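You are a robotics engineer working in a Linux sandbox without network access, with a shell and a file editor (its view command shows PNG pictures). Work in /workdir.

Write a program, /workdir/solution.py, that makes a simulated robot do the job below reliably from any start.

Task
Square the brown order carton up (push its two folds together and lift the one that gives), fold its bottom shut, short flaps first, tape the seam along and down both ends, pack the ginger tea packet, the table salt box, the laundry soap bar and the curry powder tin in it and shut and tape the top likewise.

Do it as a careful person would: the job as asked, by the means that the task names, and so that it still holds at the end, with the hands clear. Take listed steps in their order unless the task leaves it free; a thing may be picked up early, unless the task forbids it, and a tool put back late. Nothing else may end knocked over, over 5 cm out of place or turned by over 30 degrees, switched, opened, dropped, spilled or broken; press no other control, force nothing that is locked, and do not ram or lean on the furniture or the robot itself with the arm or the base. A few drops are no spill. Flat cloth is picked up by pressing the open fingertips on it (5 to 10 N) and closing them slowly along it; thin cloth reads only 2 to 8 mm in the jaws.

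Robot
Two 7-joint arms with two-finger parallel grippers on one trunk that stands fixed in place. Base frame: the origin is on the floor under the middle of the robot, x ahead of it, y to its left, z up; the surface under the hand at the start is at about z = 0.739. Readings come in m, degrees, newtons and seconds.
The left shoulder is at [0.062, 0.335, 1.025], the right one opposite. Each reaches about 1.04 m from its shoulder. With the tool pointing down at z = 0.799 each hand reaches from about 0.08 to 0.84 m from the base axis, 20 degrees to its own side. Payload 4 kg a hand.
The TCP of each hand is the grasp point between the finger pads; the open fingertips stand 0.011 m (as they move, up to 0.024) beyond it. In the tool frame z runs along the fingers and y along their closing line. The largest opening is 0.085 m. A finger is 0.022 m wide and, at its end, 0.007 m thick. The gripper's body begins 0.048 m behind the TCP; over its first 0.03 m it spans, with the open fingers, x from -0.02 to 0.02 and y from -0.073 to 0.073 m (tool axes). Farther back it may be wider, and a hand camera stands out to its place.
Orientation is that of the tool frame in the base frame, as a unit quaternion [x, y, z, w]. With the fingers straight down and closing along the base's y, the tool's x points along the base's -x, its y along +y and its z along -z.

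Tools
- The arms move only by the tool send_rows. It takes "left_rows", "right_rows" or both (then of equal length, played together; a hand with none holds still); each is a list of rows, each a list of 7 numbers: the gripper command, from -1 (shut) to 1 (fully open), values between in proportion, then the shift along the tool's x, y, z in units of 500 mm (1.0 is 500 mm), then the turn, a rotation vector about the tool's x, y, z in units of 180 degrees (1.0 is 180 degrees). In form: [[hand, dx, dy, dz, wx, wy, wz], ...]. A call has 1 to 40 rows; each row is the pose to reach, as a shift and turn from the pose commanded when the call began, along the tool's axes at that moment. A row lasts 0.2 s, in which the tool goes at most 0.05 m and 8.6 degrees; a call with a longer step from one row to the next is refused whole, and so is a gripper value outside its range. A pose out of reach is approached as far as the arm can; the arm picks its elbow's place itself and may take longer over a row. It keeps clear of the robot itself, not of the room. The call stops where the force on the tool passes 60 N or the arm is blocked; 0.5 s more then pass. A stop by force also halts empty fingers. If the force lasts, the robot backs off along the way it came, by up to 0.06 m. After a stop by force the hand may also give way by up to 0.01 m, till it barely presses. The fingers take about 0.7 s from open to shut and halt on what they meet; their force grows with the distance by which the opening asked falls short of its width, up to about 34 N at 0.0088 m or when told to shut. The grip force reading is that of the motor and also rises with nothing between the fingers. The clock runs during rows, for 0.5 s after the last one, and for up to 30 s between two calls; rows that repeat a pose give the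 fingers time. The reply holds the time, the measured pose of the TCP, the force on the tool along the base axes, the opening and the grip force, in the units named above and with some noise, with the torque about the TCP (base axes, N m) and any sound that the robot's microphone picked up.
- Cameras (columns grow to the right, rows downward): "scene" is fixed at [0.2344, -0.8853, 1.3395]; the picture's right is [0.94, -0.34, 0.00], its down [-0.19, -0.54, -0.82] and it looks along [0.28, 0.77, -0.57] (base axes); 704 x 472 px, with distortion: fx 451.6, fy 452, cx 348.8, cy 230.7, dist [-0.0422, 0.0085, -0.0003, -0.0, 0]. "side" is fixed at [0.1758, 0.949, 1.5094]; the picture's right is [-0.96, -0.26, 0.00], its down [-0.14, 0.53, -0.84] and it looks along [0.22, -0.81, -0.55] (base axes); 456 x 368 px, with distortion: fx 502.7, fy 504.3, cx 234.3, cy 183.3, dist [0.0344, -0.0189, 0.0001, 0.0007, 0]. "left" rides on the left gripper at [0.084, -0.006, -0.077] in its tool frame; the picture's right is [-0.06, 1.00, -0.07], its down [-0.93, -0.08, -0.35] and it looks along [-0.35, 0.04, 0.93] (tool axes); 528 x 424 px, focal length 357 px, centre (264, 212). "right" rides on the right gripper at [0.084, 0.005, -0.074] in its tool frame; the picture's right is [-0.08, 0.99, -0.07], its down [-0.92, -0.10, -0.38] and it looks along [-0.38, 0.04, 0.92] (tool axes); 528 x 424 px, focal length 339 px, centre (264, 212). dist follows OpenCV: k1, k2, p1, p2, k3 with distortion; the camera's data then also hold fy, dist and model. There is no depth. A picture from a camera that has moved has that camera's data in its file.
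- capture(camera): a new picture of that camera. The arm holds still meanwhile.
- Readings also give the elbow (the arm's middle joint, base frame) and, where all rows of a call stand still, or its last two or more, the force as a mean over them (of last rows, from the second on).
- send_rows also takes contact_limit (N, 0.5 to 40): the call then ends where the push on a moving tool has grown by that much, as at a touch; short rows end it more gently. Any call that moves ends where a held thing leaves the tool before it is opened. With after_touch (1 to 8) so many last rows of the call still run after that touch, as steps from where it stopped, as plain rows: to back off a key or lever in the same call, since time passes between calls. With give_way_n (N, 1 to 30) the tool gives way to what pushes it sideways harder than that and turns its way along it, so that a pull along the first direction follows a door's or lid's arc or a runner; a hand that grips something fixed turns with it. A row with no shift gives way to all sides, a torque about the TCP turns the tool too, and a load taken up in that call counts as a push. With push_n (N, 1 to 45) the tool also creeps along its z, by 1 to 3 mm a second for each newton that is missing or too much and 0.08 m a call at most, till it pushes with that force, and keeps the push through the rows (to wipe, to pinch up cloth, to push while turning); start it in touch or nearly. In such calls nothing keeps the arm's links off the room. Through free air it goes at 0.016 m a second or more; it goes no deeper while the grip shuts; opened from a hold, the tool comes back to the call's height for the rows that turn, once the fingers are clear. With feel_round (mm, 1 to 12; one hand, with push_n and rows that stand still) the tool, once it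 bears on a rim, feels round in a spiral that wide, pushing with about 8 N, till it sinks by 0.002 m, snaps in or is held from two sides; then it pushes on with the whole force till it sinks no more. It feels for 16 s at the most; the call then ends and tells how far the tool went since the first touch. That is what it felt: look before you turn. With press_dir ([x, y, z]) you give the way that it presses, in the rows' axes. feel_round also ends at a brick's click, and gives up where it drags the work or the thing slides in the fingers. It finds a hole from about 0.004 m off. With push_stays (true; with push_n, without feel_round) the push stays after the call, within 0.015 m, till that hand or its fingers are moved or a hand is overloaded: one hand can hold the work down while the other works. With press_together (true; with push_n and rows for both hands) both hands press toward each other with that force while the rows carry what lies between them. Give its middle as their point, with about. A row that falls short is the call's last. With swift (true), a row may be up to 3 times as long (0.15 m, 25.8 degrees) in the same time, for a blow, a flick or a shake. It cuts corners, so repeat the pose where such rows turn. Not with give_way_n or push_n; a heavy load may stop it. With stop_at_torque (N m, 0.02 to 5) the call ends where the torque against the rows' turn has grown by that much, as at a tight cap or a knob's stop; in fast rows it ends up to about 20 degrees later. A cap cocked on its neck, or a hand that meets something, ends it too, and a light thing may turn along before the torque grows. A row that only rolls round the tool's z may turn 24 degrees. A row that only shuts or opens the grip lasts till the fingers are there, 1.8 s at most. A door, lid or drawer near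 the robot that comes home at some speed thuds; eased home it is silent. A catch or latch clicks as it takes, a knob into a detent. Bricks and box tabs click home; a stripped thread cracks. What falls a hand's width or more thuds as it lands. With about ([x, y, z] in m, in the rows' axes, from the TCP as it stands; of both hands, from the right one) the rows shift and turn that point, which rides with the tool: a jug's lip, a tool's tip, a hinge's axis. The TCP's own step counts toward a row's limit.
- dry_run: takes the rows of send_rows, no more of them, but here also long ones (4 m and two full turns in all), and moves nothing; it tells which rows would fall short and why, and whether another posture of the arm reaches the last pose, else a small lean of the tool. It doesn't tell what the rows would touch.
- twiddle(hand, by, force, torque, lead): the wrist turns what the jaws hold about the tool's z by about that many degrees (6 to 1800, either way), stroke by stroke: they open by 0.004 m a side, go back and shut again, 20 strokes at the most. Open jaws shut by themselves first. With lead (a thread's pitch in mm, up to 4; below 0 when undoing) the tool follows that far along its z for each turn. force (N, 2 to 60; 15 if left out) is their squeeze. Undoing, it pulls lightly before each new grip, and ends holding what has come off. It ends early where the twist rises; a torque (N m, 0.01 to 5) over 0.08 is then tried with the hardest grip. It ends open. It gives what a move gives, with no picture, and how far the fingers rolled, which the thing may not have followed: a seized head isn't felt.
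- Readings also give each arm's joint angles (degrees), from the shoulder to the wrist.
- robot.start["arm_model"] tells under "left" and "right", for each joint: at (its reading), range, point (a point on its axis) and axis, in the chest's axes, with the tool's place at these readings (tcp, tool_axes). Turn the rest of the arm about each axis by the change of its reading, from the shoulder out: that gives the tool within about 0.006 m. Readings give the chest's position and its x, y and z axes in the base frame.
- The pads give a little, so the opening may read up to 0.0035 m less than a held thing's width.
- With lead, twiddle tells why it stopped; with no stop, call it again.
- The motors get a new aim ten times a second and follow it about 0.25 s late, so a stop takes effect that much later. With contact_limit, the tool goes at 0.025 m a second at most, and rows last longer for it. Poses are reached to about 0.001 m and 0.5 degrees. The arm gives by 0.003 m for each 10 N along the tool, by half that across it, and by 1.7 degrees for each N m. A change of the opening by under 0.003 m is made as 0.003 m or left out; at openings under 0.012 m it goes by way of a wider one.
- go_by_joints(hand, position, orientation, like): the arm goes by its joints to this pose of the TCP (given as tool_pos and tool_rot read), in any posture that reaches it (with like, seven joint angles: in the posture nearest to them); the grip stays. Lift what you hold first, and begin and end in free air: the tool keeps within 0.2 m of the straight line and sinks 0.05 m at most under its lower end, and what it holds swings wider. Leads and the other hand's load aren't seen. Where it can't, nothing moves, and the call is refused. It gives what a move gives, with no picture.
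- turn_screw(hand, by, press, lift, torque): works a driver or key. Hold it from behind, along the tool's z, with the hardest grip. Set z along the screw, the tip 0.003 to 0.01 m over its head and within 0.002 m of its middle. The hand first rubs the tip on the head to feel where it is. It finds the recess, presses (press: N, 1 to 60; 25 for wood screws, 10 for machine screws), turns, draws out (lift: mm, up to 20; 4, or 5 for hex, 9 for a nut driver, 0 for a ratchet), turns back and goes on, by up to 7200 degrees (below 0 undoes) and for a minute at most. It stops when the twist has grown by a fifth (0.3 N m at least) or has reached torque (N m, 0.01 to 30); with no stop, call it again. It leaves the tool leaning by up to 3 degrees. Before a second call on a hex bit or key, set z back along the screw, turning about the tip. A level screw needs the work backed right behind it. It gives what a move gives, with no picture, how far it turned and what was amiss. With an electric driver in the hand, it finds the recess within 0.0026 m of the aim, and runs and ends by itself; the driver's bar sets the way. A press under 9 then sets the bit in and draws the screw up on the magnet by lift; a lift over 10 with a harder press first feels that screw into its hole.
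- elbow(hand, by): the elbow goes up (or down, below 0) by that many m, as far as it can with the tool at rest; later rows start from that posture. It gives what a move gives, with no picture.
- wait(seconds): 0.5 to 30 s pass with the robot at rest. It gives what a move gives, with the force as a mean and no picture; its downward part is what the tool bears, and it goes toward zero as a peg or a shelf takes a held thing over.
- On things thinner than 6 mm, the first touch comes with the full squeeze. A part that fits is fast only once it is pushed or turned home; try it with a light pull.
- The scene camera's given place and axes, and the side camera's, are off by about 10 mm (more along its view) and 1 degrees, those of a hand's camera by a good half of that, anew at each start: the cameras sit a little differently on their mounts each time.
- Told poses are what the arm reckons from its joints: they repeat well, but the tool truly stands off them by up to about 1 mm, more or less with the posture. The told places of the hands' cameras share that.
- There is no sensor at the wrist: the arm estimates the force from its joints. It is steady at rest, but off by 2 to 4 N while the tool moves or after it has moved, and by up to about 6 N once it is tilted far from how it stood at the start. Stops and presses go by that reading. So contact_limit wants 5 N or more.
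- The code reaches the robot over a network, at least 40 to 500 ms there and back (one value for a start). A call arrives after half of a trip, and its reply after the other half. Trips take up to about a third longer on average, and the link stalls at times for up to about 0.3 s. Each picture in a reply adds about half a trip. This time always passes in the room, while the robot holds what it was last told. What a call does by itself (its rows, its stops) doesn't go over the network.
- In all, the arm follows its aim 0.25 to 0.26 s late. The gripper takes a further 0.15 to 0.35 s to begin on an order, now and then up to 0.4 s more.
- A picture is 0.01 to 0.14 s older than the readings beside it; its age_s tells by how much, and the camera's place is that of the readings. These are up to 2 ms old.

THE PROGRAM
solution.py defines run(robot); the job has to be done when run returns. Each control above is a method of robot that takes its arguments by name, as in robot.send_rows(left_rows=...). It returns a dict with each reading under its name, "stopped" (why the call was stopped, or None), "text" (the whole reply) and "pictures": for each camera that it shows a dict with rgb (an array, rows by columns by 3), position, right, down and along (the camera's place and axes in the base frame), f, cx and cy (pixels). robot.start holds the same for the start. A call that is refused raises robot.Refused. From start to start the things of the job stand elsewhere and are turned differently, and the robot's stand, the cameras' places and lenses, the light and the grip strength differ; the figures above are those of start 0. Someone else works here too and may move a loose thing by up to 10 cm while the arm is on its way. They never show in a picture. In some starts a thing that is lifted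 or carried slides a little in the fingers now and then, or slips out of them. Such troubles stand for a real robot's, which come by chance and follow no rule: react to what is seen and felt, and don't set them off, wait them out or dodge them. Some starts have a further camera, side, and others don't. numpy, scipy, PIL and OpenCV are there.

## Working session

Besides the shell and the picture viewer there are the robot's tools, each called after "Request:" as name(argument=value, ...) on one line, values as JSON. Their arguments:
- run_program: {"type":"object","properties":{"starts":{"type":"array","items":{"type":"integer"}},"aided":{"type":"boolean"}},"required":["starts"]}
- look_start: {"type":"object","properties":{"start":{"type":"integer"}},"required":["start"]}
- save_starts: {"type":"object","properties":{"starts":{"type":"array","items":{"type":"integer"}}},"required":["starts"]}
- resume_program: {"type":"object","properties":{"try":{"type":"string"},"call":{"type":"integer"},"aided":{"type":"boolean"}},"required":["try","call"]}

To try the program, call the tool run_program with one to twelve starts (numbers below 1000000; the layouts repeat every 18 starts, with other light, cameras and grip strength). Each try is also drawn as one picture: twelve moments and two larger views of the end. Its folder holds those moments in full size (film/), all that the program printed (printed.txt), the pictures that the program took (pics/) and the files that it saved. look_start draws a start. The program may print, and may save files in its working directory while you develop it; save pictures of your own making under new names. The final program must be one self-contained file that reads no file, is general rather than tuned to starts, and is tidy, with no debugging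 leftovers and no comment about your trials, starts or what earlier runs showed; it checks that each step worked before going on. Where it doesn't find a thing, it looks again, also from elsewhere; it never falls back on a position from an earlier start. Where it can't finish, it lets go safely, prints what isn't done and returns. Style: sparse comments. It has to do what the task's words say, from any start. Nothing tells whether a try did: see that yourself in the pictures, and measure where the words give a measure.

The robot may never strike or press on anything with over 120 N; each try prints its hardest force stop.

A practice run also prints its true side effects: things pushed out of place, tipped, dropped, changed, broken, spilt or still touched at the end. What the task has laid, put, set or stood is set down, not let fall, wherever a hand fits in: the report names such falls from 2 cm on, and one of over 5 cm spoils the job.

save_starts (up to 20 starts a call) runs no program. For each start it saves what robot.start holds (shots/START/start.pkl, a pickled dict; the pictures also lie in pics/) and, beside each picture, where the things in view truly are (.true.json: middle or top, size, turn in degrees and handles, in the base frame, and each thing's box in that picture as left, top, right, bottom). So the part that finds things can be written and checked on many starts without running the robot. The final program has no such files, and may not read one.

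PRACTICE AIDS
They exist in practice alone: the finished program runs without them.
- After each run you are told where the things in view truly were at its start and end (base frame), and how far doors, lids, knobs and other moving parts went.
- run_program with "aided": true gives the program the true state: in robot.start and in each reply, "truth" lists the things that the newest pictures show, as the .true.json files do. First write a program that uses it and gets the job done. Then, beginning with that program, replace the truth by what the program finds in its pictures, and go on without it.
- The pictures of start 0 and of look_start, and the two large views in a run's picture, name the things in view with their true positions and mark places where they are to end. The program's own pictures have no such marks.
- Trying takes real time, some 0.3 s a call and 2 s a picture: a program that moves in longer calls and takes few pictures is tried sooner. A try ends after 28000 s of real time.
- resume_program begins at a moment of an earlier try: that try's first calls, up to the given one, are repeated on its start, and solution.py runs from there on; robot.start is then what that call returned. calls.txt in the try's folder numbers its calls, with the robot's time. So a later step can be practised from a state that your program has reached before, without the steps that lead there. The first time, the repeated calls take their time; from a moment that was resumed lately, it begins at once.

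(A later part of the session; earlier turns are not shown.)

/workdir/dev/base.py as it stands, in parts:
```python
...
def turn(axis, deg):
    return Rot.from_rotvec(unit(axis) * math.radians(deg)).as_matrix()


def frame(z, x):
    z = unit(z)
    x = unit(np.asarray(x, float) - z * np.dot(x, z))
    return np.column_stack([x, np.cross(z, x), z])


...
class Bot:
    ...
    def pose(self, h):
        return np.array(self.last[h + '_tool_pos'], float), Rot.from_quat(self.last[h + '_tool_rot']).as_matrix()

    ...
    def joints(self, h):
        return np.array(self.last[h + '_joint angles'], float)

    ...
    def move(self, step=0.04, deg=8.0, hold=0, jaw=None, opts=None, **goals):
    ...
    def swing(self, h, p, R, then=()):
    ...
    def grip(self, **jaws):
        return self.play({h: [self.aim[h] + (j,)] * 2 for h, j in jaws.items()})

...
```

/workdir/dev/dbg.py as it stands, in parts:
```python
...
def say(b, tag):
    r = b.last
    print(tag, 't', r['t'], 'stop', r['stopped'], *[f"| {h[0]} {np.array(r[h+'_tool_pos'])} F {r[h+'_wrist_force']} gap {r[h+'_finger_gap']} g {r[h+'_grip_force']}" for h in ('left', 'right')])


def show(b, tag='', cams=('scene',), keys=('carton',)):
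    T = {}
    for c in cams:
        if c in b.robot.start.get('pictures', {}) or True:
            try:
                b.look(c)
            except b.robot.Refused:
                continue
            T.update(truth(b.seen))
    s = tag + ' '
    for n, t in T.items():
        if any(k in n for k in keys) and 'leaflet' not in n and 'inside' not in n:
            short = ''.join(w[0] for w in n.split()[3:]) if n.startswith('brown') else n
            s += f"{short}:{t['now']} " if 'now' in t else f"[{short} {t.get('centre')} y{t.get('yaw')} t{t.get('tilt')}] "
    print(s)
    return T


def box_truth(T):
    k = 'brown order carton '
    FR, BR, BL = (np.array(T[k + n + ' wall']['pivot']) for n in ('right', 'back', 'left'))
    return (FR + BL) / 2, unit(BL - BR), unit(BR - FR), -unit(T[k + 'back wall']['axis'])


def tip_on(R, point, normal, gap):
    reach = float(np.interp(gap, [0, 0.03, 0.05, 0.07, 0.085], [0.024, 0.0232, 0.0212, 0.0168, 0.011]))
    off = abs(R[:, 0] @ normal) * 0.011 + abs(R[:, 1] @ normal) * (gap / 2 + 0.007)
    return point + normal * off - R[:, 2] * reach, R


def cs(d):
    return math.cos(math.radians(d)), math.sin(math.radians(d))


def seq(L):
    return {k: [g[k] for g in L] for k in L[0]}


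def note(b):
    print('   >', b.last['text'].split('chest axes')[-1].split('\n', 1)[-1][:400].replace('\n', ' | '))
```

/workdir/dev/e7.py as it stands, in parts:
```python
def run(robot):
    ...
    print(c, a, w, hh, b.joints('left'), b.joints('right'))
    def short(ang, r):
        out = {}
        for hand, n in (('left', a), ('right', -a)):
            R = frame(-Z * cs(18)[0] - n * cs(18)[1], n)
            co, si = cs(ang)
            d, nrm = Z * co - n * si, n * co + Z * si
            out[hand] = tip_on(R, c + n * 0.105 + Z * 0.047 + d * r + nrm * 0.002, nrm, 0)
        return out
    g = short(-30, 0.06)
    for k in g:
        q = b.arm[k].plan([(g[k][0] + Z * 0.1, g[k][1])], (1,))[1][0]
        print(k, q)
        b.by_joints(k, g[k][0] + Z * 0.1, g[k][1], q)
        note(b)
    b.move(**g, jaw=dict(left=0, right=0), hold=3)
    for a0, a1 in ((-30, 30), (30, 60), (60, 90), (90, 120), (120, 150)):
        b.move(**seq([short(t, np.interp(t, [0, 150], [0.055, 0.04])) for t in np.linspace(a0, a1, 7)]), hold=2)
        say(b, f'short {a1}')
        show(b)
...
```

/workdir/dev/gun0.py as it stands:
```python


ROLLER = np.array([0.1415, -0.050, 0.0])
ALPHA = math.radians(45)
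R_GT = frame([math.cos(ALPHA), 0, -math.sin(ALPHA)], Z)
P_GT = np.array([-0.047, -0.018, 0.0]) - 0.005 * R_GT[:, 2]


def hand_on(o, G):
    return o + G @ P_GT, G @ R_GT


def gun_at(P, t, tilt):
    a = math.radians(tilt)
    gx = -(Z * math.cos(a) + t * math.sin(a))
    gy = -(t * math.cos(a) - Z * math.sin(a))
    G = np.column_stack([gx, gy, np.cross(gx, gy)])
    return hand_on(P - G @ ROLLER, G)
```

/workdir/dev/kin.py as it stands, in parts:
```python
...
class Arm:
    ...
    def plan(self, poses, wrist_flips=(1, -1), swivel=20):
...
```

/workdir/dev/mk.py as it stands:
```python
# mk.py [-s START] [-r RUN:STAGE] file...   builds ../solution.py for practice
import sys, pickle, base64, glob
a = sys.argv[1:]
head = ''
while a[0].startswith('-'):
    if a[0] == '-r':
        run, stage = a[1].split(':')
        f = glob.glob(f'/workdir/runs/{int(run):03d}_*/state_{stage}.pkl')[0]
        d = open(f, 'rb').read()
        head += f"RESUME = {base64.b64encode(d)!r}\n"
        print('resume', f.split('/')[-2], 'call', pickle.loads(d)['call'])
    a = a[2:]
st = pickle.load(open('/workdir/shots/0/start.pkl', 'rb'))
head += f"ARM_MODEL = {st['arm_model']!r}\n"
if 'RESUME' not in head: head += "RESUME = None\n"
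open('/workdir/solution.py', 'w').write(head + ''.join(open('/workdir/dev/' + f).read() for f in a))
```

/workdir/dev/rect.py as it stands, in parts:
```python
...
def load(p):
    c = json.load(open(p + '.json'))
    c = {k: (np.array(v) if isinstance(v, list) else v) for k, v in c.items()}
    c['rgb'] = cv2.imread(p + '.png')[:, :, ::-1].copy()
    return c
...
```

Request:
resume_program(try="015_start17", call=67, aided=true)

```text
start 17: the program ran to its end; ended at 190 s after 20 calls; force stops 0; side effects: order tape gun is still touched; picture: runs/016_start17/film.png
truly, at the start (base frame, m): brown order carton middle [0.515, 0.007, 0.746], turned -71.0 degrees; ginger tea packet middle [0.343, 0.229, 0.762], turned 49.0 degrees; brown order carton inside top [0.473, -0.008, 0.822], turned -71.0 degrees; table salt box middle [0.285, 0.405, 0.764], turned -116.0 degrees; laundry soap bar middle [0.591, 0.37, 0.761], turned 117.0 degrees; curry powder tin middle [0.476, 0.312, 0.765], turned -131.0 degrees; brown order carton back bottom flap middle [0.48, -0.164, 0.755], turned to 0.0 degrees (shut 90.0, open 0.0); brown order carton front bottom flap middle [0.431, -0.023, 0.746], turned to 0.0 degrees (shut 90.0, open 0.0); brown order carton left bottom flap middle [0.425, 0.007, 0.752], turned to 0.0 degrees (shut 90.0, open 0.0); brown order carton back wall middle [0.564, -0.135, 0.755], turned to 178.0 degrees (shut 90.0, open 0.0); brown order carton right bottom flap middle [0.494, -0.191, 0.748], turned to -0.0 degrees (shut 90.0, open 0.0); brown order carton left wall middle [0.505, 0.035, 0.752], turned to 2.0 degrees (shut 90.0, open 0.0); brown order carton right wall middle [0.574, -0.164, 0.748], turned to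 2.0 degrees (shut 90.0, open 0.0); brown order carton back top flap middle [0.648, -0.106, 0.755], turned to 0.0 degrees (shut 90.0, open 0.0); brown order carton left top flap middle [0.585, 0.063, 0.752], turned to 0.0 degrees (shut 90.0, open 0.0); brown order carton front top flap middle [0.599, 0.036, 0.746], turned to 0.0 degrees (shut 90.0, open 0.0)
truly, at the end (base frame, m): brown order carton middle [0.551, -0.088, 0.87], turned -78.0 degrees; ginger tea packet middle [0.343, 0.229, 0.762], turned 49.0 degrees; brown order carton inside top [0.625, -0.071, 0.915], turned -78.0 degrees; table salt box middle [0.285, 0.405, 0.764], turned -116.0 degrees; laundry soap bar middle [0.591, 0.37, 0.761], turned 117.0 degrees; curry powder tin middle [0.476, 0.312, 0.765], turned -131.0 degrees; brown order carton front bottom flap middle [0.551, -0.087, 0.959], turned to 0.8 degrees (shut 90.0, open 0.0); red tape gun middle [0.643, -0.383, 1.023], turned -13.0 degrees; brown order carton left bottom flap middle [0.61, -0.006, 0.927], turned to 75.2 degrees (shut 90.0, open 0.0); brown order carton right bottom flap middle [0.643, -0.142, 0.926], turned to 76.2 degrees (shut 90.0, open 0.0); brown order carton back bottom flap middle [0.702, -0.061, 0.959], turned to 0.0 degrees (shut 90.0, open 0.0); brown order carton left wall middle [0.603, 0.03, 0.87], turned to 87.5 degrees (shut 90.0, open 0.0); brown order carton back wall middle [0.702, -0.061, 0.87], turned to 92.5 degrees (shut 90.0, open 0.0); brown order carton right wall middle [0.649, -0.178, 0.87], turned to 87.5 degrees (shut 90.0, open 0.0); brown order carton front top flap middle [0.55, -0.088, 0.782], turned to -0.8 degrees (shut 90.0, open 0.0); brown order carton left top flap middle [0.603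, 0.03, 0.786], turned to 0.0 degrees (shut 90.0, open 0.0)
truly, parts that move: brown order carton back bottom flap turns from 90 (shut) to 0 (open) degrees: 0 at the start, 0 to 0 on the way, 0 at the end; brown order carton front bottom flap turns from 90 (shut) to 0 (open) degrees: 0 at the start, 0 to 1.5 on the way, 0.8 at the end; brown order carton left bottom flap turns from 90 (shut) to 0 (open) degrees: 0 at the start, 0 to 141.3 on the way, 75.2 at the end; brown order carton back wall turns from 90 (shut) to 0 (open) degrees: 178 at the start, 89 to 178 on the way, 92.5 at the end; brown order carton right bottom flap turns from 90 (shut) to 0 (open) degrees: -0 at the start, -0 to 143.7 on the way, 76.2 at the end; brown order carton left wall turns from 90 (shut) to 0 (open) degrees: 2 at the start, 2 to 91 on the way, 87.5 at the end; brown order carton right wall turns from 90 (shut) to 0 (open) degrees: 2 at the start, 2 to 91 on the way, 87.5 at the end; brown order carton back top flap turns from 90 (shut) to 0 (open) degrees: 0 at the start, 0 to 1.7 on the way, 1.3 at the end
 [ [0.466, -0.074, 0.87] y-91.0 t90] lbf:75.4 rbf:76.5 bbf:0.0 fbf:0.1 lw:88.7 rw:88.7 bw:91.3 ltf:0.0 rtf:-0.0 btf:0.8 
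[  23.1   63.2  -27.9    5.9    4.3  112.7 -125.2] [  -7.6    7.9  -36.7  104.2   -2.7   46.3 -115.1]
long 45 t 155.2 stop None | l [ 0.6045 -0.0368  1.045 ] F [-0.5, 0.4, 1.1] gap 0.0 g 32.8 | r [ 0.4434 -0.093   1.0295] F [-1.4, 0.2, -0.7] gap 0.0 g 32.9
 [ [0.466, -0.074, 0.87] y-91.0 t90] fbf:0.1 bbf:0.0 lbf:75.4 rbf:76.5 bw:91.3 lw:88.7 rw:88.7 ftf:1.2 btf:0.8 ltf:0.0 
long 85 t 161.7 stop None | l [ 0.6    -0.0482  1.0233] F [1.6, 0.5, 0.8] gap 0.0 g 32.8 | r [ 0.4675 -0.0873  1.0075] F [-1.9, 0.3, -3.0] gap 0.0 g 32.9
 [ [0.489, -0.073, 0.87] y-89.0 t90] fbf:0.7 bbf:0.0 lbf:75.2 rbf:76.3 bw:91.3 lw:88.7 rw:88.7 ftf:-1.3 btf:1.7 ltf:0.0 
long 95 t 165.5 stop None | l [ 0.5711 -0.0704  0.9431] F [0.1, 1.0, 0.6] gap 0.0 g 32.8 | r [ 0.5136 -0.0828  0.9457] F [-2.0, 0.6, -1.2] gap 0.0 g 32.7
 [ [0.537, -0.074, 0.87] y-84.0 t90] fbf:1.5 lbf:75.2 rbf:76.3 bbf:0.0 lw:87.7 bw:92.3 rw:87.7 ftf:-1.3 ltf:0.0 rtf:-0.0 
long 105 t 168.2 stop None | l [ 0.5709 -0.0701  0.9347] F [0.7, -0.4, 1.5] gap 0.0 g 33.1 | r [ 0.5137 -0.0831  0.9366] F [-2.6, 1.4, -1.0] gap 0.0 g 33.0
 [ [0.54, -0.075, 0.87] y-84.0 t90] fbf:1.2 lbf:75.2 rbf:76.2 bbf:0.0 lw:87.7 rw:87.7 bw:92.3 ftf:-1.1 ltf:0.0 rtf:-0.0 
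long 115 t 171.1 stop None | l [ 0.5721 -0.0697  0.9258] F [3.0, 0.7, 2.4] gap 0.0 g 33.3 | r [ 0.5118 -0.0831  0.9285] F [-3.9, -0.5, 1.3] gap 0.0 g 32.7
 [ [0.54, -0.075, 0.87] y-83.0 t90] fbf:0.9 lbf:75.2 rbf:76.2 lw:87.5 bbf:0.0 bw:92.5 rw:87.5 ftf:-0.8 ltf:0.0 rtf:-0.0 
 [ [0.54, -0.076, 0.87] y-82.0 t90] fbf:0.7 lbf:75.2 rbf:76.2 bbf:0.0 lw:87.5 bw:92.5 rw:87.5 ftf:-0.8 ltf:0.0 rtf:-0.0 
lift t 189.8 stop None | l [ 0.5748 -0.0685  0.9725] F [0.2, 2.2, -0.4] gap 0.0 g 32.9 | r [ 0.5907 -0.3876  1.0251] F [-1.5, -1.5, -3.2] gap 0.022 g 40.9
```

```bash
cd /workdir && cat > dev/off.py <<'E'
import pickle
for f in ('base.py','kin.py','dbg.py','gun0.py'): exec(open('/workdir/dev/'+f).read())
_st = pickle.load(open('/workdir/shots/17/start.pkl','rb'))
ARM = {h: Arm(h,_st) for h in ('left','right')}
def chk(h, poses, tag=''):
    c,q,E,room = ARM[h].plan(poses,(1,))
    print(tag,h,'room %.0f'%room.min(),'q4 %.0f..%.0f q5 %.0f..%.0f q6 %.0f..%.0f q7 %.0f..%.0f'%tuple(x for i in (3,4,5,6) for x in (q[:,i].min(),q[:,i].max())),'Ez %.2f'%E[:,2].min())
E
cat > /tmp/t.py <<'E'
exec(open('/workdir/dev/off.py').read())
c=np.array([0.543,-0.077,0.87]); a=Y; w=X
def long(ang, r):
    out = {}
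    for hand, n, s, lean in (('left', -w, a, -0.9*w+0.3*a), ('right', w, -a, 0.1*w-0.3*a)):
        R = frame(-Z - lean, lean)
        co, si = cs(ang)
        d, nrm = Z * co - n * si, n * co + Z * si
        out[hand] = tip_on(R, c + n * 0.0765 + Z * 0.051 + d * r + nrm * 0.002, nrm, 0)
    return out
for h,L in seq([long(t,0.06) for t in range(-20,110,20)]).items(): chk(h,L)
for tilt in (-10,10,25,40,60,80):
    chk('right',[gun_at(c+a*s+Z*z,a,tilt) for s,z in ((-0.12,0),(-0.12,0.07),(0,0.07),(0.12,0.07),(0.12,0))],f'+y {tilt}')
    chk('right',[gun_at(c-a*s+Z*z,-a,tilt) for s,z in ((-0.12,0),(-0.12,0.07),(0,0.07),(0.12,0.07),(0.12,0))],f'-y {tilt}')
E
python3 /tmp/t.py
```

```text
 left room 32 q4 107..113 q5 78..90 q6 42..51 q7 73..80 Ez 1.38
 right room 20 q4 38..73 q5 1..1 q6 67..91 q7 -96..-93 Ez 1.28
+y -10 right room 21 q4 98..124 q5 60..80 q6 29..61 q7 73..113 Ez 1.40
-y -10 right room -86 q4 9..9 q5 -13..5 q6 140..153 q7 -60..-33 Ez 1.16
+y 10 right room 30 q4 75..115 q5 44..59 q6 36..72 q7 98..126 Ez 1.39
-y 10 right room -55 q4 9..9 q5 -22..3 q6 136..151 q7 -48..-23 Ez 1.18
+y 25 right room 24 q4 55..107 q5 62..69 q6 63..93 q7 102..117 Ez 1.33
-y 25 right room -33 q4 9..9 q5 -21..3 q6 134..150 q7 -39..-15 Ez 1.17
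+y 40 right room 12 q4 30..98 q5 56..70 q6 77..103 q7 105..136 Ez 1.25
-y 40 right room -33 q4 9..9 q5 -11..-3 q6 132..150 q7 -30..-5 Ez 1.14
+y 60 right room -19 q4 9..85 q5 48..90 q6 88..113 q7 112..156 Ez 1.09
-y 60 right room -33 q4 9..30 q5 -5..-0 q6 118..150 q7 -17..7 Ez 1.09
+y 80 right room -41 q4 9..73 q5 48..78 q6 91..114 q7 126..166 Ez 1.02
-y 80 right room -34 q4 9..33 q5 -13..-5 q6 118..151 q7 2..19 Ez 1.01
```

```bash
cd /workdir && cat > dev/e8.py <<'E'


def run(robot):
    b = Bot(robot)
    b.jaw = dict(left=0, right=0)
    z0 = 0.744
    c, a, w, hh = box_truth(show(b))
    def long(ang, r):
        out = {}
        for hand, n, s, lean in (('left', -w, a, -0.7*w+0.3*a), ('right', w, -a, 0.1*w-0.3*a)):
            R = frame(-Z - lean, lean)
            co, si = cs(ang)
            d, nrm = Z * co - n * si, n * co + Z * si
            out[hand] = tip_on(R, c + n * 0.0765 + Z * 0.051 + d * r + nrm * 0.002, nrm, 0)
        return out
    g = long(-20, 0.06)
    b.move(**{k: [(g[k][0] + Z * 0.04, g[k][1]), g[k]] for k in g}, hold=1)
    print(b.joints('left'), b.joints('right'))
    for a0, a1 in ((-20, 45), (45, 85), (85, 95), (95, 105), (105, 115)):
        b.move(**seq([long(t, 0.058) for t in np.linspace(a0, a1, 7)]), hold=2)
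        say(b, f'long {a1}')
        show(b)
    b.move(**seq([long(t, 0.058) for t in np.linspace(115, 10, 12)]), hold=2)
    b.move(**{k: (b.aim[k][0] + Z * 0.04, b.aim[k][1]) for k in ('left', 'right')}, step=0.02)
    show(b, cams=('scene', 'left'))
    o, G = np.array([0.643, -0.382, 0.773]), turn(Z, -13)
    p, R = hand_on(o, G)
    b.move(right=b.swing('right', p + Z * 0.25, R), jaw=dict(right=0.05))
    b.move(right=[(p + Z * 0.04, R), (p, R)], step=0.02, hold=1)
    b.grip(right=0)
    b.move(right=(p + Z * 0.25, R), step=0.02, hold=3)
    say(b, 'lift')
E
cd dev && python3 mk.py base.py kin.py dbg.py gun0.py e8.py
```

```text
(no output)
```

Request:
resume_program(try="015_start17", call=67, aided=true)

```text
start 17: the program ran to its end; ended at 184 s after 20 calls; force stops 0; side effects: order tape gun is still touched; picture: runs/017_start17/film.png
truly, at the start (base frame, m): brown order carton middle [0.515, 0.007, 0.746], turned -71.0 degrees; ginger tea packet middle [0.343, 0.229, 0.762], turned 49.0 degrees; brown order carton inside top [0.473, -0.008, 0.822], turned -71.0 degrees; table salt box middle [0.285, 0.405, 0.764], turned -116.0 degrees; laundry soap bar middle [0.591, 0.37, 0.761], turned 117.0 degrees; curry powder tin middle [0.476, 0.312, 0.765], turned -131.0 degrees; brown order carton back bottom flap middle [0.48, -0.164, 0.755], turned to 0.0 degrees (shut 90.0, open 0.0); brown order carton front bottom flap middle [0.431, -0.023, 0.746], turned to 0.0 degrees (shut 90.0, open 0.0); brown order carton left bottom flap middle [0.425, 0.007, 0.752], turned to 0.0 degrees (shut 90.0, open 0.0); brown order carton back wall middle [0.564, -0.135, 0.755], turned to 178.0 degrees (shut 90.0, open 0.0);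 brown order carton right bottom flap middle [0.494, -0.191, 0.748], turned to -0.0 degrees (shut 90.0, open 0.0); brown order carton left wall middle [0.505, 0.035, 0.752], turned to 2.0 degrees (shut 90.0, open 0.0); brown order carton right wall middle [0.574, -0.164, 0.748], turned to 2.0 degrees (shut 90.0, open 0.0); brown order carton back top flap middle [0.648, -0.106, 0.755], turned to 0.0 degrees (shut 90.0, open 0.0); brown order carton left top flap middle [0.585, 0.063, 0.752], turned to 0.0 degrees (shut 90.0, open 0.0); brown order carton front top flap middle [0.599, 0.036, 0.746], turned to 0.0 degrees (shut 90.0, open 0.0)
truly, at the end (base frame, m): brown order carton middle [0.519, -0.106, 0.87], turned -149.0 degrees; ginger tea packet middle [0.343, 0.229, 0.762], turned 49.0 degrees; brown order carton inside top [0.559, -0.172, 0.915], turned -149.0 degrees; table salt box middle [0.285, 0.405, 0.764], turned -116.0 degrees; laundry soap bar middle [0.591, 0.37, 0.761], turned 117.0 degrees; curry powder tin middle [0.476, 0.312, 0.765], turned -131.0 degrees; brown order carton front bottom flap middle [0.52, -0.107, 0.959], turned to 1.0 degrees (shut 90.0, open 0.0); red tape gun middle [0.642, -0.383, 1.023], turned -13.0 degrees; brown order carton right bottom flap middle [0.497, -0.211, 0.926], turned to 76.3 degrees (shut 90.0, open 0.0); brown order carton left bottom flap middle [0.616, -0.136, 0.927], turned to 75.0 degrees (shut 90.0, open 0.0); brown order carton back bottom flap middle [0.593, -0.24, 0.959], turned to 1.5 degrees (shut 90.0, open 0.0); brown order carton right wall middle [0.465, -0.229, 0.87], turned to 87.8 degrees (shut 90.0, open 0.0); brown order carton left wall middle [0.648, -0.119, 0.87], turned to 87.8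 degrees (shut 90.0, open 0.0); brown order carton front top flap middle [0.52, -0.108, 0.782], turned to 3.2 degrees (shut 90.0, open 0.0); brown order carton back wall middle [0.594, -0.241, 0.87], turned to 92.2 degrees (shut 90.0, open 0.0); brown order carton right top flap middle [0.465, -0.229, 0.786], turned to -0.3 degrees (shut 90.0, open 0.0)
truly, parts that move: brown order carton back bottom flap turns from 90 (shut) to 0 (open) degrees: 0 at the start, 0 to 12.4 on the way, 1.5 at the end; brown order carton front bottom flap turns from 90 (shut) to 0 (open) degrees: 0 at the start, 0 to 11 on the way, 1 at the end; brown order carton left bottom flap turns from 90 (shut) to 0 (open) degrees: 0 at the start, 0 to 76.9 on the way, 75 at the end; brown order carton back wall turns from 90 (shut) to 0 (open) degrees: 178 at the start, 90.1 to 178 on the way, 92.2 at the end; brown order carton right bottom flap turns from 90 (shut) to 0 (open) degrees: -0 at the start, -0 to 77.4 on the way, 76.3 at the end; brown order carton left wall turns from 90 (shut) to 0 (open) degrees: 2 at the start, 2 to 89.9 on the way, 87.8 at the end; brown order carton right wall turns from 90 (shut) to 0 (open) degrees: 2 at the start, 2 to 89.9 on the way, 87.8 at the end; brown order carton back top flap turns from 90 (shut) to 0 (open) degrees: 0 at the start, -1.2 to 1.1 on the way, 0.7 at the end
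 [ [0.466, -0.074, 0.87] y-91.0 t90] lbf:75.4 rbf:76.5 bbf:0.0 fbf:0.1 lw:88.7 rw:88.7 bw:91.3 ltf:0.0 rtf:-0.0 btf:0.8 
[ 111.1   31.2   75.8  112.7  -40.9   26.2 -170.4] [  4.7  53.6 -30.9  38.5   6.9  90.  -96.6]
long 45 t 158.7 stop stopped in row 9 (right hand): the arm was blocked (hand on something outside); the commanded pose is now the measured one | l [ 0.4734 -0.0726  0.9962] F [-5.3, 2.1, 1.1] gap 0.0 g 32.7 | r [ 0.6394 -0.0893  1.002 ] F [1.7, -0.8, -0.6] gap 0.0 g 32.6
 [ [0.485, -0.079, 0.87] y-90.0 t90] fbf:10.8 bbf:11.3 rbf:76.5 lbf:75.7 bw:90.1 rw:89.9 lw:89.9 ftf:-0.5 btf:0.3 ltf:0.0 
long 85 t 160.5 stop stopped in row 5 (right hand): the arm was blocked (hand on something outside); the commanded pose is now the measured one | l [ 0.4803 -0.0749  0.9918] F [-2.4, 0.4, 2.7] gap 0.0 g 32.3 | r [ 0.646  -0.0785  1.0026] F [1.0, 1.2, -2.4] gap 0.0 g 33.0
 [ [0.492, -0.081, 0.87] y-85.0 t90] fbf:10.9 bbf:11.4 rbf:76.5 lbf:76.0 bw:90.1 rw:89.9 lw:89.9 ftf:-5.7 btf:-0.3 ltf:0.0 
long 95 t 162.2 stop stopped in row 4 (right hand): the arm was blocked (hand on something outside); the commanded pose is now the measured one | l [ 0.4937 -0.0771  0.9696] F [-0.6, 2.1, -3.3] gap 0.0 g 32.7 | r [ 0.6635 -0.0769  1.    ] F [8.6, -0.7, 2.1] gap 0.0 g 32.9
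 [ [0.509, -0.081, 0.87] y-84.0 t89] fbf:8.0 bbf:11.7 rbf:76.7 lbf:76.3 bw:90.1 rw:89.9 lw:89.9 ftf:-4.5 btf:-1.1 ltf:1.4 
long 105 t 163.9 stop stopped in row 4 (right hand): the arm was blocked (hand on something outside); the commanded pose is now the measured one | l [ 0.493  -0.0824  0.9657] F [0.3, 2.6, -2.8] gap 0.0 g 33.0 | r [ 0.665  -0.0753  0.9968] F [7.3, 0.5, 1.7] gap 0.0 g 33.0
 [ [0.511, -0.086, 0.871] y-85.0 t88] fbf:6.5 bbf:11.9 bw:90.1 rbf:76.9 lbf:76.6 rw:89.9 lw:89.9 ftf:0.3 btf:-1.2 ltf:1.4 
long 115 t 165.6 stop stopped in row 4 (right hand): the arm was blocked (hand on something outside); the commanded pose is now the measured one | l [ 0.4903 -0.0875  0.9582] F [-0.7, 1.3, -3.1] gap 0.0 g 33.2 | r [ 0.6644 -0.0765  0.9915] F [7.7, 0.5, -0.4] gap 0.0 g 33.1
 [ [0.508, -0.093, 0.871] y-83.0 t89] fbf:5.9 bbf:12.2 bw:90.1 lbf:76.9 rbf:77.2 lw:89.9 rw:89.9 ftf:2.2 btf:-1.2 ltf:1.1 
 [ [0.513, -0.092, 0.904] y-83.0 t88] fbf:2.6 bbf:10.4 bw:90.4 lbf:75.3 rbf:76.8 lw:89.6 rw:89.6 ftf:2.8 btf:0.7 ltf:1.1 
lift t 183.6 stop None | l [ 0.4902 -0.0892  0.9906] F [1.5, -0.4, -0.1] gap 0.0 g 33.4 | r [ 0.5866 -0.3877  1.0218] F [-0.4, -0.9, -4.9] gap 0.0232 g 39.9
```

View /workdir/runs/017_start17/film.png

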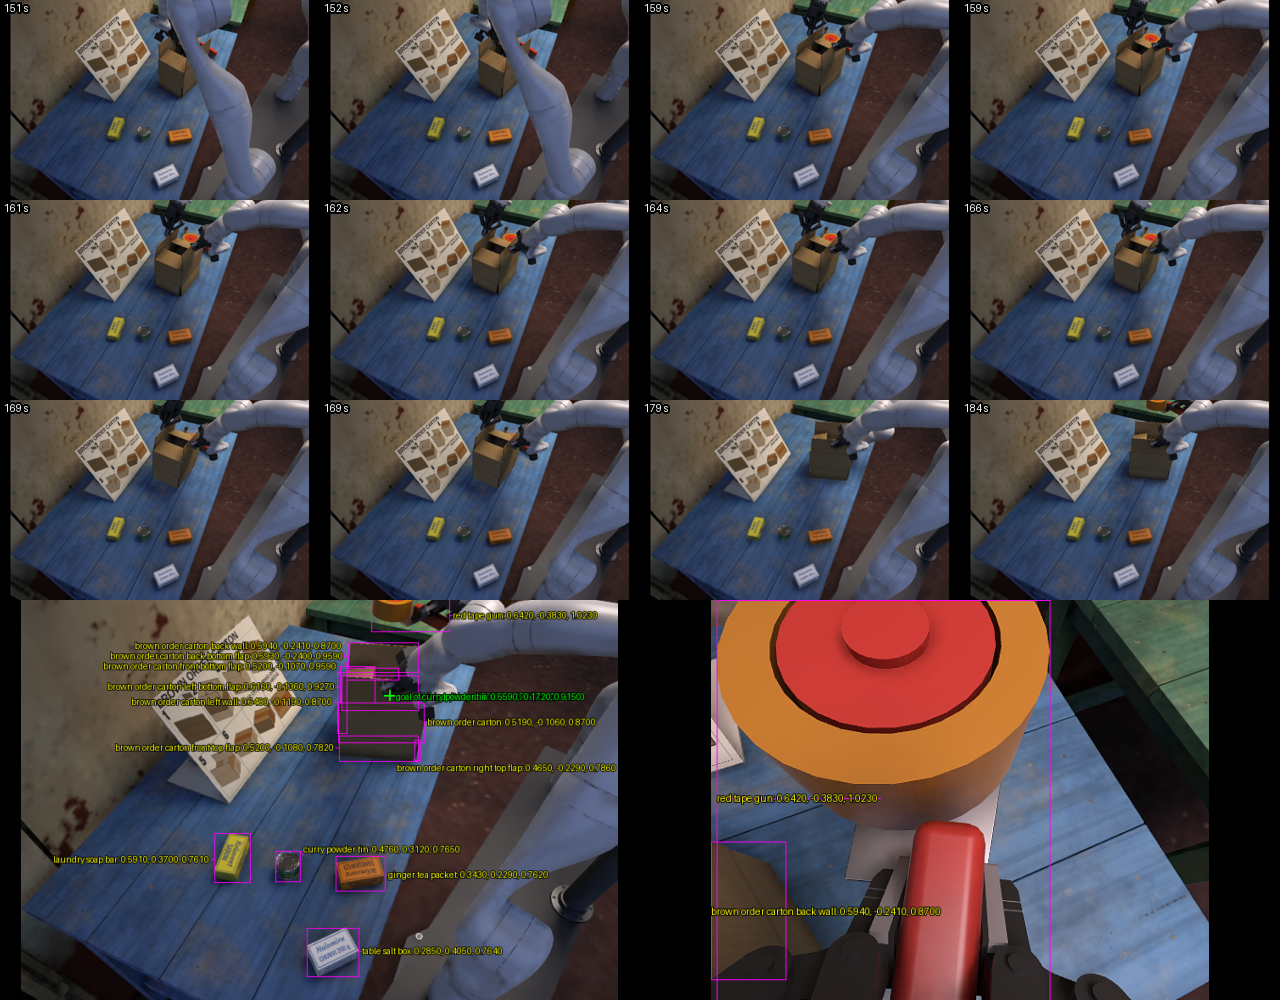

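```bash
cd /workdir && python3 - <<'E'
s=open('dev/e8.py').read()
s=s.replace("""    b.move(**{k: [(g[k][0] + Z * 0.04, g[k][1]), g[k]] for k in g}, hold=1)
""","""    b.move(**{k: (b.aim[k][0] + Z * 0.05 + Y * 0.06 * b.arm[k].side, b.aim[k][1]) for k in g})
    b.move(**{k: b.swing(k, g[k][0] + Z * 0.06 + Y * 0.1 * b.arm[k].side, g[k][1]) for k in g})
    b.move(**{k: [(g[k][0] + Z * 0.04, g[k][1]), g[k]] for k in g}, hold=1)
""")
open('dev/e8.py','w').write(s)
E
cd dev && python3 mk.py base.py kin.py dbg.py gun0.py e8.py
```

```text
(no output)
```

Request:
resume_program(try="015_start17", call=67, aided=true)

```text
start 17: the program ran to its end; ended at 192 s after 23 calls; force stops 0; side effects: order tape gun is still touched; picture: runs/018_start17/film.png
truly, at the start (base frame, m): brown order carton middle [0.515, 0.007, 0.746], turned -71.0 degrees; ginger tea packet middle [0.343, 0.229, 0.762], turned 49.0 degrees; brown order carton inside top [0.473, -0.008, 0.822], turned -71.0 degrees; table salt box middle [0.285, 0.405, 0.764], turned -116.0 degrees; laundry soap bar middle [0.591, 0.37, 0.761], turned 117.0 degrees; curry powder tin middle [0.476, 0.312, 0.765], turned -131.0 degrees; brown order carton back bottom flap middle [0.48, -0.164, 0.755], turned to 0.0 degrees (shut 90.0, open 0.0); brown order carton front bottom flap middle [0.431, -0.023, 0.746], turned to 0.0 degrees (shut 90.0, open 0.0); brown order carton left bottom flap middle [0.425, 0.007, 0.752], turned to 0.0 degrees (shut 90.0, open 0.0); brown order carton back wall middle [0.564, -0.135, 0.755], turned to 178.0 degrees (shut 90.0, open 0.0); brown order carton right bottom flap middle [0.494, -0.191, 0.748], turned to -0.0 degrees (shut 90.0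, open 0.0); brown order carton left wall middle [0.505, 0.035, 0.752], turned to 2.0 degrees (shut 90.0, open 0.0); brown order carton right wall middle [0.574, -0.164, 0.748], turned to 2.0 degrees (shut 90.0, open 0.0); brown order carton back top flap middle [0.648, -0.106, 0.755], turned to 0.0 degrees (shut 90.0, open 0.0); brown order carton left top flap middle [0.585, 0.063, 0.752], turned to 0.0 degrees (shut 90.0, open 0.0); brown order carton front top flap middle [0.599, 0.036, 0.746], turned to 0.0 degrees (shut 90.0, open 0.0)
truly, at the end (base frame, m): brown order carton middle [0.527, -0.099, 0.87], turned -148.0 degrees; ginger tea packet middle [0.343, 0.229, 0.762], turned 49.0 degrees; brown order carton inside top [0.568, -0.164, 0.915], turned -148.0 degrees; table salt box middle [0.285, 0.405, 0.764], turned -116.0 degrees; laundry soap bar middle [0.591, 0.37, 0.761], turned 117.0 degrees; curry powder tin middle [0.476, 0.312, 0.765], turned -131.0 degrees; brown order carton front bottom flap middle [0.527, -0.1, 0.959], turned to 1.0 degrees (shut 90.0, open 0.0); red tape gun middle [0.642, -0.382, 1.023], turned -13.0 degrees; brown order carton right bottom flap middle [0.507, -0.204, 0.926], turned to 75.9 degrees (shut 90.0, open 0.0); brown order carton back bottom flap middle [0.604, -0.231, 0.959], turned to 1.4 degrees (shut 90.0, open 0.0); brown order carton right wall middle [0.475, -0.223, 0.87], turned to 87.7 degrees (shut 90.0, open 0.0); brown order carton left wall middle [0.655, -0.108, 0.87], turned to 87.7 degrees (shut 90.0, open 0.0); brown order carton back wall middle [0.604, -0.232, 0.87], turned to 92.3 degrees (shut 90.0, open 0.0); brown order carton front top flap middle [0.527, -0.099, 0.782], turned to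 0.5 degrees (shut 90.0, open 0.0); brown order carton right top flap middle [0.475, -0.223, 0.786], turned to -0.0 degrees (shut 90.0, open 0.0); brown order carton left top flap middle [0.655, -0.108, 0.786], turned to 0.0 degrees (shut 90.0, open 0.0)
truly, parts that move: brown order carton back bottom flap turns from 90 (shut) to 0 (open) degrees: 0 at the start, 0 to 12.5 on the way, 1.4 at the end; brown order carton front bottom flap turns from 90 (shut) to 0 (open) degrees: 0 at the start, 0 to 11.2 on the way, 1 at the end; brown order carton left bottom flap turns from 90 (shut) to 0 (open) degrees: 0 at the start, 0 to 77.1 on the way, 75 at the end; brown order carton back wall turns from 90 (shut) to 0 (open) degrees: 178 at the start, 90 to 178 on the way, 92.3 at the end; brown order carton right bottom flap turns from 90 (shut) to 0 (open) degrees: -0 at the start, -0 to 77.2 on the way, 75.9 at the end; brown order carton left wall turns from 90 (shut) to 0 (open) degrees: 2 at the start, 2 to 90 on the way, 87.7 at the end; brown order carton right wall turns from 90 (shut) to 0 (open) degrees: 2 at the start, 2 to 90 on the way, 87.7 at the end; brown order carton back top flap turns from 90 (shut) to 0 (open) degrees: 0 at the start, -0.9 to 7.6 on the way, 4 at the end
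 [ [0.466, -0.074, 0.87] y-91.0 t90] lbf:75.4 rbf:76.5 bbf:0.0 fbf:0.1 lw:88.7 rw:88.7 bw:91.3 ltf:0.0 rtf:-0.0 btf:0.8 
[  9.9  38.2 -76.2 109.4  82.3  63.2  85.2] [  4.6  53.5 -30.9  38.6   6.8  89.9 -96.4]
long 45 t 167.1 stop stopped in row 9 (right hand): the arm was blocked (hand on something outside); the commanded pose is now the measured one | l [ 0.4668 -0.0787  0.9956] F [-1.7, 0.5, -0.3] gap 0.0 g 33.2 | r [ 0.637  -0.0829  1.0019] F [2.2, 1.2, -0.9] gap 0.0 g 32.7
 [ [0.483, -0.086, 0.87] y-85.0 t90] fbf:10.8 bbf:11.1 rbf:76.4 lbf:75.7 bw:90.1 rw:89.9 lw:89.9 ftf:-0.1 btf:0.7 ltf:0.0 
long 85 t 168.9 stop stopped in row 5 (right hand): the arm was blocked (hand on something outside); the commanded pose is now the measured one | l [ 0.4748 -0.0806  0.9949] F [-1.8, 0.3, -2.0] gap 0.0 g 33.0 | r [ 0.6435 -0.0758  1.0018] F [2.1, -0.9, -2.3] gap 0.0 g 32.4
 [ [0.49, -0.089, 0.87] y-81.0 t90] fbf:11.1 bbf:11.5 rbf:76.5 lbf:76.0 bw:90.1 rw:89.9 lw:89.9 ftf:0.3 btf:-0.9 ltf:0.0 
long 95 t 170.6 stop stopped in row 4 (right hand): the arm was blocked (hand on something outside); the commanded pose is now the measured one | l [ 0.4856 -0.0833  0.9758] F [-2.2, 2.5, -4.7] gap 0.0 g 33.1 | r [ 0.6581 -0.074   0.9982] F [5.4, 0.9, -0.2] gap 0.0 g 32.6
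 [ [0.502, -0.092, 0.875] y-80.0 t91] fbf:9.6 bbf:11.7 lbf:76.4 rbf:76.7 bw:90.1 lw:89.9 rw:89.9 ftf:-0.2 btf:3.2 ltf:0.0 
long 105 t 172.4 stop stopped in row 4 (right hand): the arm was blocked (hand on something outside); the commanded pose is now the measured one | l [ 0.4883 -0.0869  0.9717] F [-1.1, 1.2, -2.0] gap 0.0 g 32.7 | r [ 0.6627 -0.0735  0.9948] F [8.4, -0.3, 3.0] gap 0.0 g 33.1
 [ [0.507, -0.092, 0.872] y-81.0 t90] fbf:9.4 bbf:12.0 lbf:76.7 rbf:76.9 bw:90.1 lw:89.9 rw:89.9 ftf:-0.0 btf:4.0 ltf:0.0 
long 115 t 174.1 stop stopped in row 4 (right hand): the arm was blocked (hand on something outside); the commanded pose is now the measured one | l [ 0.4892 -0.0866  0.9597] F [-4.2, 6.7, -0.9] gap 0.0 g 33.0 | r [ 0.6659 -0.073   0.9927] F [7.6, -1.4, 0.4] gap 0.0 g 33.1
 [ [0.512, -0.094, 0.872] y-82.0 t89] fbf:7.4 bbf:12.3 lbf:77.1 bw:90.1 rbf:77.2 lw:89.9 rw:89.9 ftf:1.4 btf:3.1 ltf:0.0 
 [ [0.51, -0.095, 0.912] y-82.0 t91] fbf:4.0 bbf:11.8 lbf:76.8 bw:90.0 rbf:76.5 lw:90.0 rw:90.0 ftf:0.4 btf:4.0 ltf:0.0 
lift t 192.1 stop None | l [ 0.4874 -0.0907  0.9968] F [1.4, 0.9, 0.0] gap 0.0 g 32.6 | r [ 0.5876 -0.3876  1.0227] F [-1.1, 0.3, -4.3] gap 0.0224 g 40.7
```

```bash
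cd /workdir && python3 - <<'E'
s=open('dev/e8.py').read()
s=s.replace("""    def long(ang, r):
""","""    def short(ang, r):
        out = {}
        for hand, n in (('left', a), ('right', -a)):
            lean = np.interp(ang, [140, 170], [18, 3])
            R = frame(-Z * cs(lean)[0] - n * cs(lean)[1], n)
            co, si = cs(ang)
            d, nrm = Z * co - n * si, n * co + Z * si
            out[hand] = tip_on(R, c + n * 0.105 + Z * 0.047 + d * r + nrm * 0.002, nrm, 0)
        return out
    for a0, a1 in ((150, 160), (160, 168), (168, 175)):
        b.move(**seq([short(t, 0.04) for t in np.linspace(a0, a1, 4)]), hold=2)
        say(b, f'short {a1}')
        show(b)
    b.move(**seq([short(t, 0.04) for t in np.linspace(175, 60, 8)]))
    b.move(**{k: (b.aim[k][0] + Z * 0.08, b.aim[k][1]) for k in ('left', 'right')}, step=0.02)
    c, a, w, hh = box_truth(show(b))
    def long(ang, r):
""")
open('dev/e8.py','w').write(s)
s=open('dev/dbg.py').read()
s=s.replace("""if 'now' in t else f"[""","""* (abs(t['now']) > 3 and short not in ('bw', 'rw')) if 'now' in t else f"[""")
open('dev/dbg.py','w').write(s)
E
cd dev && python3 mk.py base.py kin.py dbg.py gun0.py e8.py
```

```text
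(no output)
```

Request:
resume_program(try="015_start17", call=64, aided=true)

```text
start 17: the program ran to its end; ended at 206 s after 32 calls; force stops 0; side effects: order tape gun is still touched; picture: runs/019_start17/film.png
truly, at the start (base frame, m): brown order carton middle [0.515, 0.007, 0.746], turned -71.0 degrees; ginger tea packet middle [0.343, 0.229, 0.762], turned 49.0 degrees; brown order carton inside top [0.473, -0.008, 0.822], turned -71.0 degrees; table salt box middle [0.285, 0.405, 0.764], turned -116.0 degrees; laundry soap bar middle [0.591, 0.37, 0.761], turned 117.0 degrees; curry powder tin middle [0.476, 0.312, 0.765], turned -131.0 degrees; brown order carton back bottom flap middle [0.48, -0.164, 0.755], turned to 0.0 degrees (shut 90.0, open 0.0); brown order carton front bottom flap middle [0.431, -0.023, 0.746], turned to 0.0 degrees (shut 90.0, open 0.0); brown order carton left bottom flap middle [0.425, 0.007, 0.752], turned to 0.0 degrees (shut 90.0, open 0.0); brown order carton back wall middle [0.564, -0.135, 0.755], turned to 178.0 degrees (shut 90.0, open 0.0); brown order carton right bottom flap middle [0.494, -0.191, 0.748], turned to -0.0 degrees (shut 90.0, open 0.0); brown order carton left wall middle [0.505, 0.035, 0.752], turned to 2.0 degrees (shut 90.0, open 0.0); brown order carton right wall middle [0.574, -0.164, 0.748], turned to 2.0 degrees (shut 90.0, open 0.0); brown order carton back top flap middle [0.648, -0.106, 0.755], turned to 0.0 degrees (shut 90.0, open 0.0); brown order carton left top flap middle [0.585, 0.063, 0.752], turned to 0.0 degrees (shut 90.0, open 0.0); brown order carton front top flap middle [0.599, 0.036, 0.746], turned to 0.0 degrees (shut 90.0, open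 0.0)
truly, at the end (base frame, m): brown order carton middle [0.462, -0.068, 0.87], turned -97.0 degrees; ginger tea packet middle [0.343, 0.229, 0.762], turned 49.0 degrees; brown order carton inside top [0.538, -0.077, 0.915], turned -97.0 degrees; table salt box middle [0.285, 0.405, 0.764], turned -116.0 degrees; laundry soap bar middle [0.591, 0.37, 0.761], turned 117.0 degrees; curry powder tin middle [0.476, 0.312, 0.765], turned -131.0 degrees; red tape gun middle [0.643, -0.386, 1.023], turned -13.0 degrees; brown order carton front bottom flap middle [0.492, -0.071, 0.944], turned to 53.1 degrees (shut 90.0, open 0.0); brown order carton back bottom flap middle [0.585, -0.08, 0.944], turned to 52.9 degrees (shut 90.0, open 0.0); brown order carton left bottom flap middle [0.548, -0.007, 0.91], turned to 100.6 degrees (shut 90.0, open 0.0); brown order carton right bottom flap middle [0.529, -0.144, 0.911], turned to 100.0 degrees (shut 90.0, open 0.0); brown order carton left wall middle [0.552, 0.03, 0.87], turned to 91.2 degrees (shut 90.0, open 0.0); brown order carton right wall middle [0.525, -0.182, 0.87], turned to 91.2 degrees (shut 90.0, open 0.0); brown order carton back wall middle [0.615, -0.084, 0.87], turned to 88.8 degrees (shut 90.0, open 0.0); brown order carton front top flap middle [0.464, -0.068, 0.782], turned to 2.1 degrees (shut 90.0, open 0.0); brown order carton left top flap middle [0.552, 0.03, 0.786], turned to 0.0 degrees (shut 90.0, open 0.0)
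truly, parts that move: brown order carton back bottom flap turns from 90 (shut) to 0 (open) degrees: 0 at the start, 0 to 91 on the way, 52.9 at the end; brown order carton front bottom flap turns from 90 (shut) to 0 (open) degrees: 0 at the start, 0 to 91.1 on the way, 53.1 at the end; brown order carton left bottom flap turns from 90 (shut) to 0 (open) degrees: 0 at the start, 0 to 172 on the way, 100.6 at the end; brown order carton back wall turns from 90 (shut) to 0 (open) degrees: 178 at the start, 88 to 178 on the way, 88.8 at the end; brown order carton right bottom flap turns from 90 (shut) to 0 (open) degrees: -0 at the start, -0 to 172 on the way, 100 at the end; brown order carton left wall turns from 90 (shut) to 0 (open) degrees: 2 at the start, 2 to 92 on the way, 91.2 at the end; brown order carton right wall turns from 90 (shut) to 0 (open) degrees: 2 at the start, 2 to 92 on the way, 91.2 at the end; brown order carton back top flap turns from 90 (shut) to 0 (open) degrees: 0 at the start, 0 to 3.8 on the way, 0.7 at the end
 [ [0.467, -0.074, 0.87] y-91.0 t90] lbf:141.4 rbf:143.8 lw:88.7 
short 160 t 150.9 stop None | l [0.5452 0.0052 0.9067] F [1.4, -2.1, 4.3] gap 0.0 g 31.3 | r [ 0.5413 -0.1594  0.9073] F [-1.2, 3.0, 1.5] gap 0.0 g 30.9
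 [ [0.466, -0.074, 0.87] y-91.0 t90] rbf:156.7 lbf:159.4 lw:88.7 
short 168 t 153.0 stop None | l [0.5452 0.0093 0.9027] F [0.5, -2.4, 3.1] gap 0.0 g 30.9 | r [ 0.5412 -0.1637  0.9035] F [-0.3, 1.2, -1.4] gap 0.0 g 30.9
 [ [0.466, -0.074, 0.87] y-91.0 t90] lbf:169.2 rbf:166.2 lw:88.7 
short 175 t 155.2 stop None | l [0.5449 0.011  0.9014] F [0.5, -3.5, 1.7] gap 0.0 g 30.7 | r [ 0.5412 -0.1667  0.9014] F [0.7, 5.2, 0.4] gap 0.0 g 31.1
 [ [0.466, -0.074, 0.87] y-91.0 t90] lbf:172.0 rbf:172.0 lw:88.7 
 [ [0.466, -0.073, 0.87] y-91.0 t90] lbf:100.7 rbf:100.1 lw:88.7 
[  9.8  38.1 -75.9 110.   82.4  63.1  85. ] [  4.5  53.8 -32.2  38.8   8.4  89.9 -97.4]
long 45 t 174.7 stop None | l [ 0.4891 -0.0666  0.9816] F [-2.9, 1.4, 1.6] gap 0.0 g 32.3 | r [ 0.5879 -0.088   0.9893] F [2.5, -1.7, -2.2] gap 0.0 g 32.3
 [ [0.462, -0.069, 0.87] y-98.0 t90] fbf:48.3 bbf:38.9 lbf:100.5 rbf:100.0 lw:92.0 
long 85 t 177.5 stop None | l [ 0.5099 -0.0678  0.9524] F [-0.7, 0.2, 5.1] gap 0.0 g 31.1 | r [ 0.5663 -0.0859  0.956 ] F [3.1, 1.0, 3.9] gap 0.0 g 32.4
 [ [0.463, -0.069, 0.87] y-98.0 t90] bbf:81.3 fbf:84.8 lbf:100.5 rbf:100.0 lw:91.8 
long 95 t 180.2 stop None | l [ 0.5118 -0.0673  0.9467] F [-0.9, 2.7, 7.6] gap 0.0 g 31.0 | r [ 0.5648 -0.0861  0.9482] F [0.0, -1.4, 7.2] gap 0.0 g 30.9
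 [ [0.463, -0.069, 0.87] y-98.0 t90] bbf:90.6 fbf:90.6 lbf:100.5 rbf:100.0 lw:91.8 
long 105 t 183.0 stop None | l [ 0.5131 -0.0674  0.946 ] F [-0.3, 3.9, 19.5] gap 0.0 g 30.4 | r [ 0.5665 -0.0863  0.9478] F [-1.0, -1.1, 19.2] gap 0.0 g 31.4
 [ [0.465, -0.069, 0.87] y-98.0 t90] bbf:90.7 fbf:90.7 lbf:100.5 rbf:100.7 lw:91.8 
long 115 t 185.7 stop None | l [ 0.5144 -0.0676  0.9455] F [3.3, 4.6, 30.3] gap 0.0 g 30.8 | r [ 0.5678 -0.0866  0.9472] F [-3.6, -5.4, 31.2] gap 0.0 g 30.5
 [ [0.466, -0.069, 0.87] y-98.0 t90] bbf:91.0 fbf:91.1 lbf:108.8 rbf:113.4 lw:91.8 btf:3.8 
 [ [0.462, -0.068, 0.87] y-97.0 t90] fbf:53.1 bbf:52.9 lbf:100.6 rbf:100.0 lw:91.2 
lift t 205.7 stop None | l [ 0.4534 -0.0647  1.0357] F [2.4, -0.1, 0.7] gap 0.0 g 33.7 | r [ 0.5893 -0.3911  1.0254] F [-1.8, -2.0, -5.5] gap 0.022 g 41.1
```

```bash
cd /workdir
ls shots/17/pics; cat > dev/e9.py <<'E'


def run(robot):
    b = Bot(robot)
    b.jaw = dict(left=0, right=0)
    c, a, w, hh = box_truth(show(b))
    top = c + Z * 0.053
    R = frame(-Z * cs(30)[0] - a * cs(30)[1], a)
    hold = lambda z: tip_on(R, top + a * 0.08 + Z * z, Z, 0.085)
    b.move(left=b.swing('left', *hold(0.08)), jaw=dict(left=0.085))
    b.move(left=hold(-0.008), step=0.01, hold=2)
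    say(b, 'hold'); print(b.joints('left'))
    c, a, w, hh = box_truth(show(b))
    top = c + Z * 0.053
    G = lambda s, z, tilt=10: gun_at(top + a * s + Z * z, a, tilt)
    b.move(right=b.swing('right', *G(-0.17, 0.02)) + [G(-0.14, -0.045)], hold=2)
    say(b, 'near'); print(b.joints('right'))
    b.move(right=G(-0.11, -0.045), opts=dict(contact_limit=6))
    say(b, 'touch'); note(b)
    s = (b.pose('right')[0] - G(0, -0.045)[0]) @ a
    print('s', s)
    b.move(right=G(s, -0.045), hold=4)
    say(b, 'press'); note(b)
    show(b, cams=('left', 'right', 'scene'))
    b.move(right=G(s, 0.0), step=0.008, hold=2)
    say(b, 'up'); note(b)
    b.move(right=[G(-0.109 - (-0.109 - s) * cs(t)[0], 0.009 * cs(t)[1]) for t in (30, 60, 90)] + [G(-0.08, 0.009)], step=0.008, hold=2)
    say(b, 'over'); note(b)
    show(b, cams=('left', 'scene'))
    b.move(right=G(-0.04, 0.009), step=0.008)
    say(b, 'along'); note(b)
    b.move(right=G(-0.03, 0.05), step=0.008)
    say(b, 'lift'); note(b)
    print([t for n, t in show(b, cams=('left', 'right', 'scene')).items() if 'tape' in n])
E
cd dev && python3 mk.py base.py kin.py dbg.py gun0.py e9.py
```

```text
000_left.json
000_left.png
000_left.true.json
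000_right.json
000_right.png
000_right.true.json
000_scene.json
000_scene.png
000_scene.true.json
000_side.json
000_side.png
000_side.true.json
```

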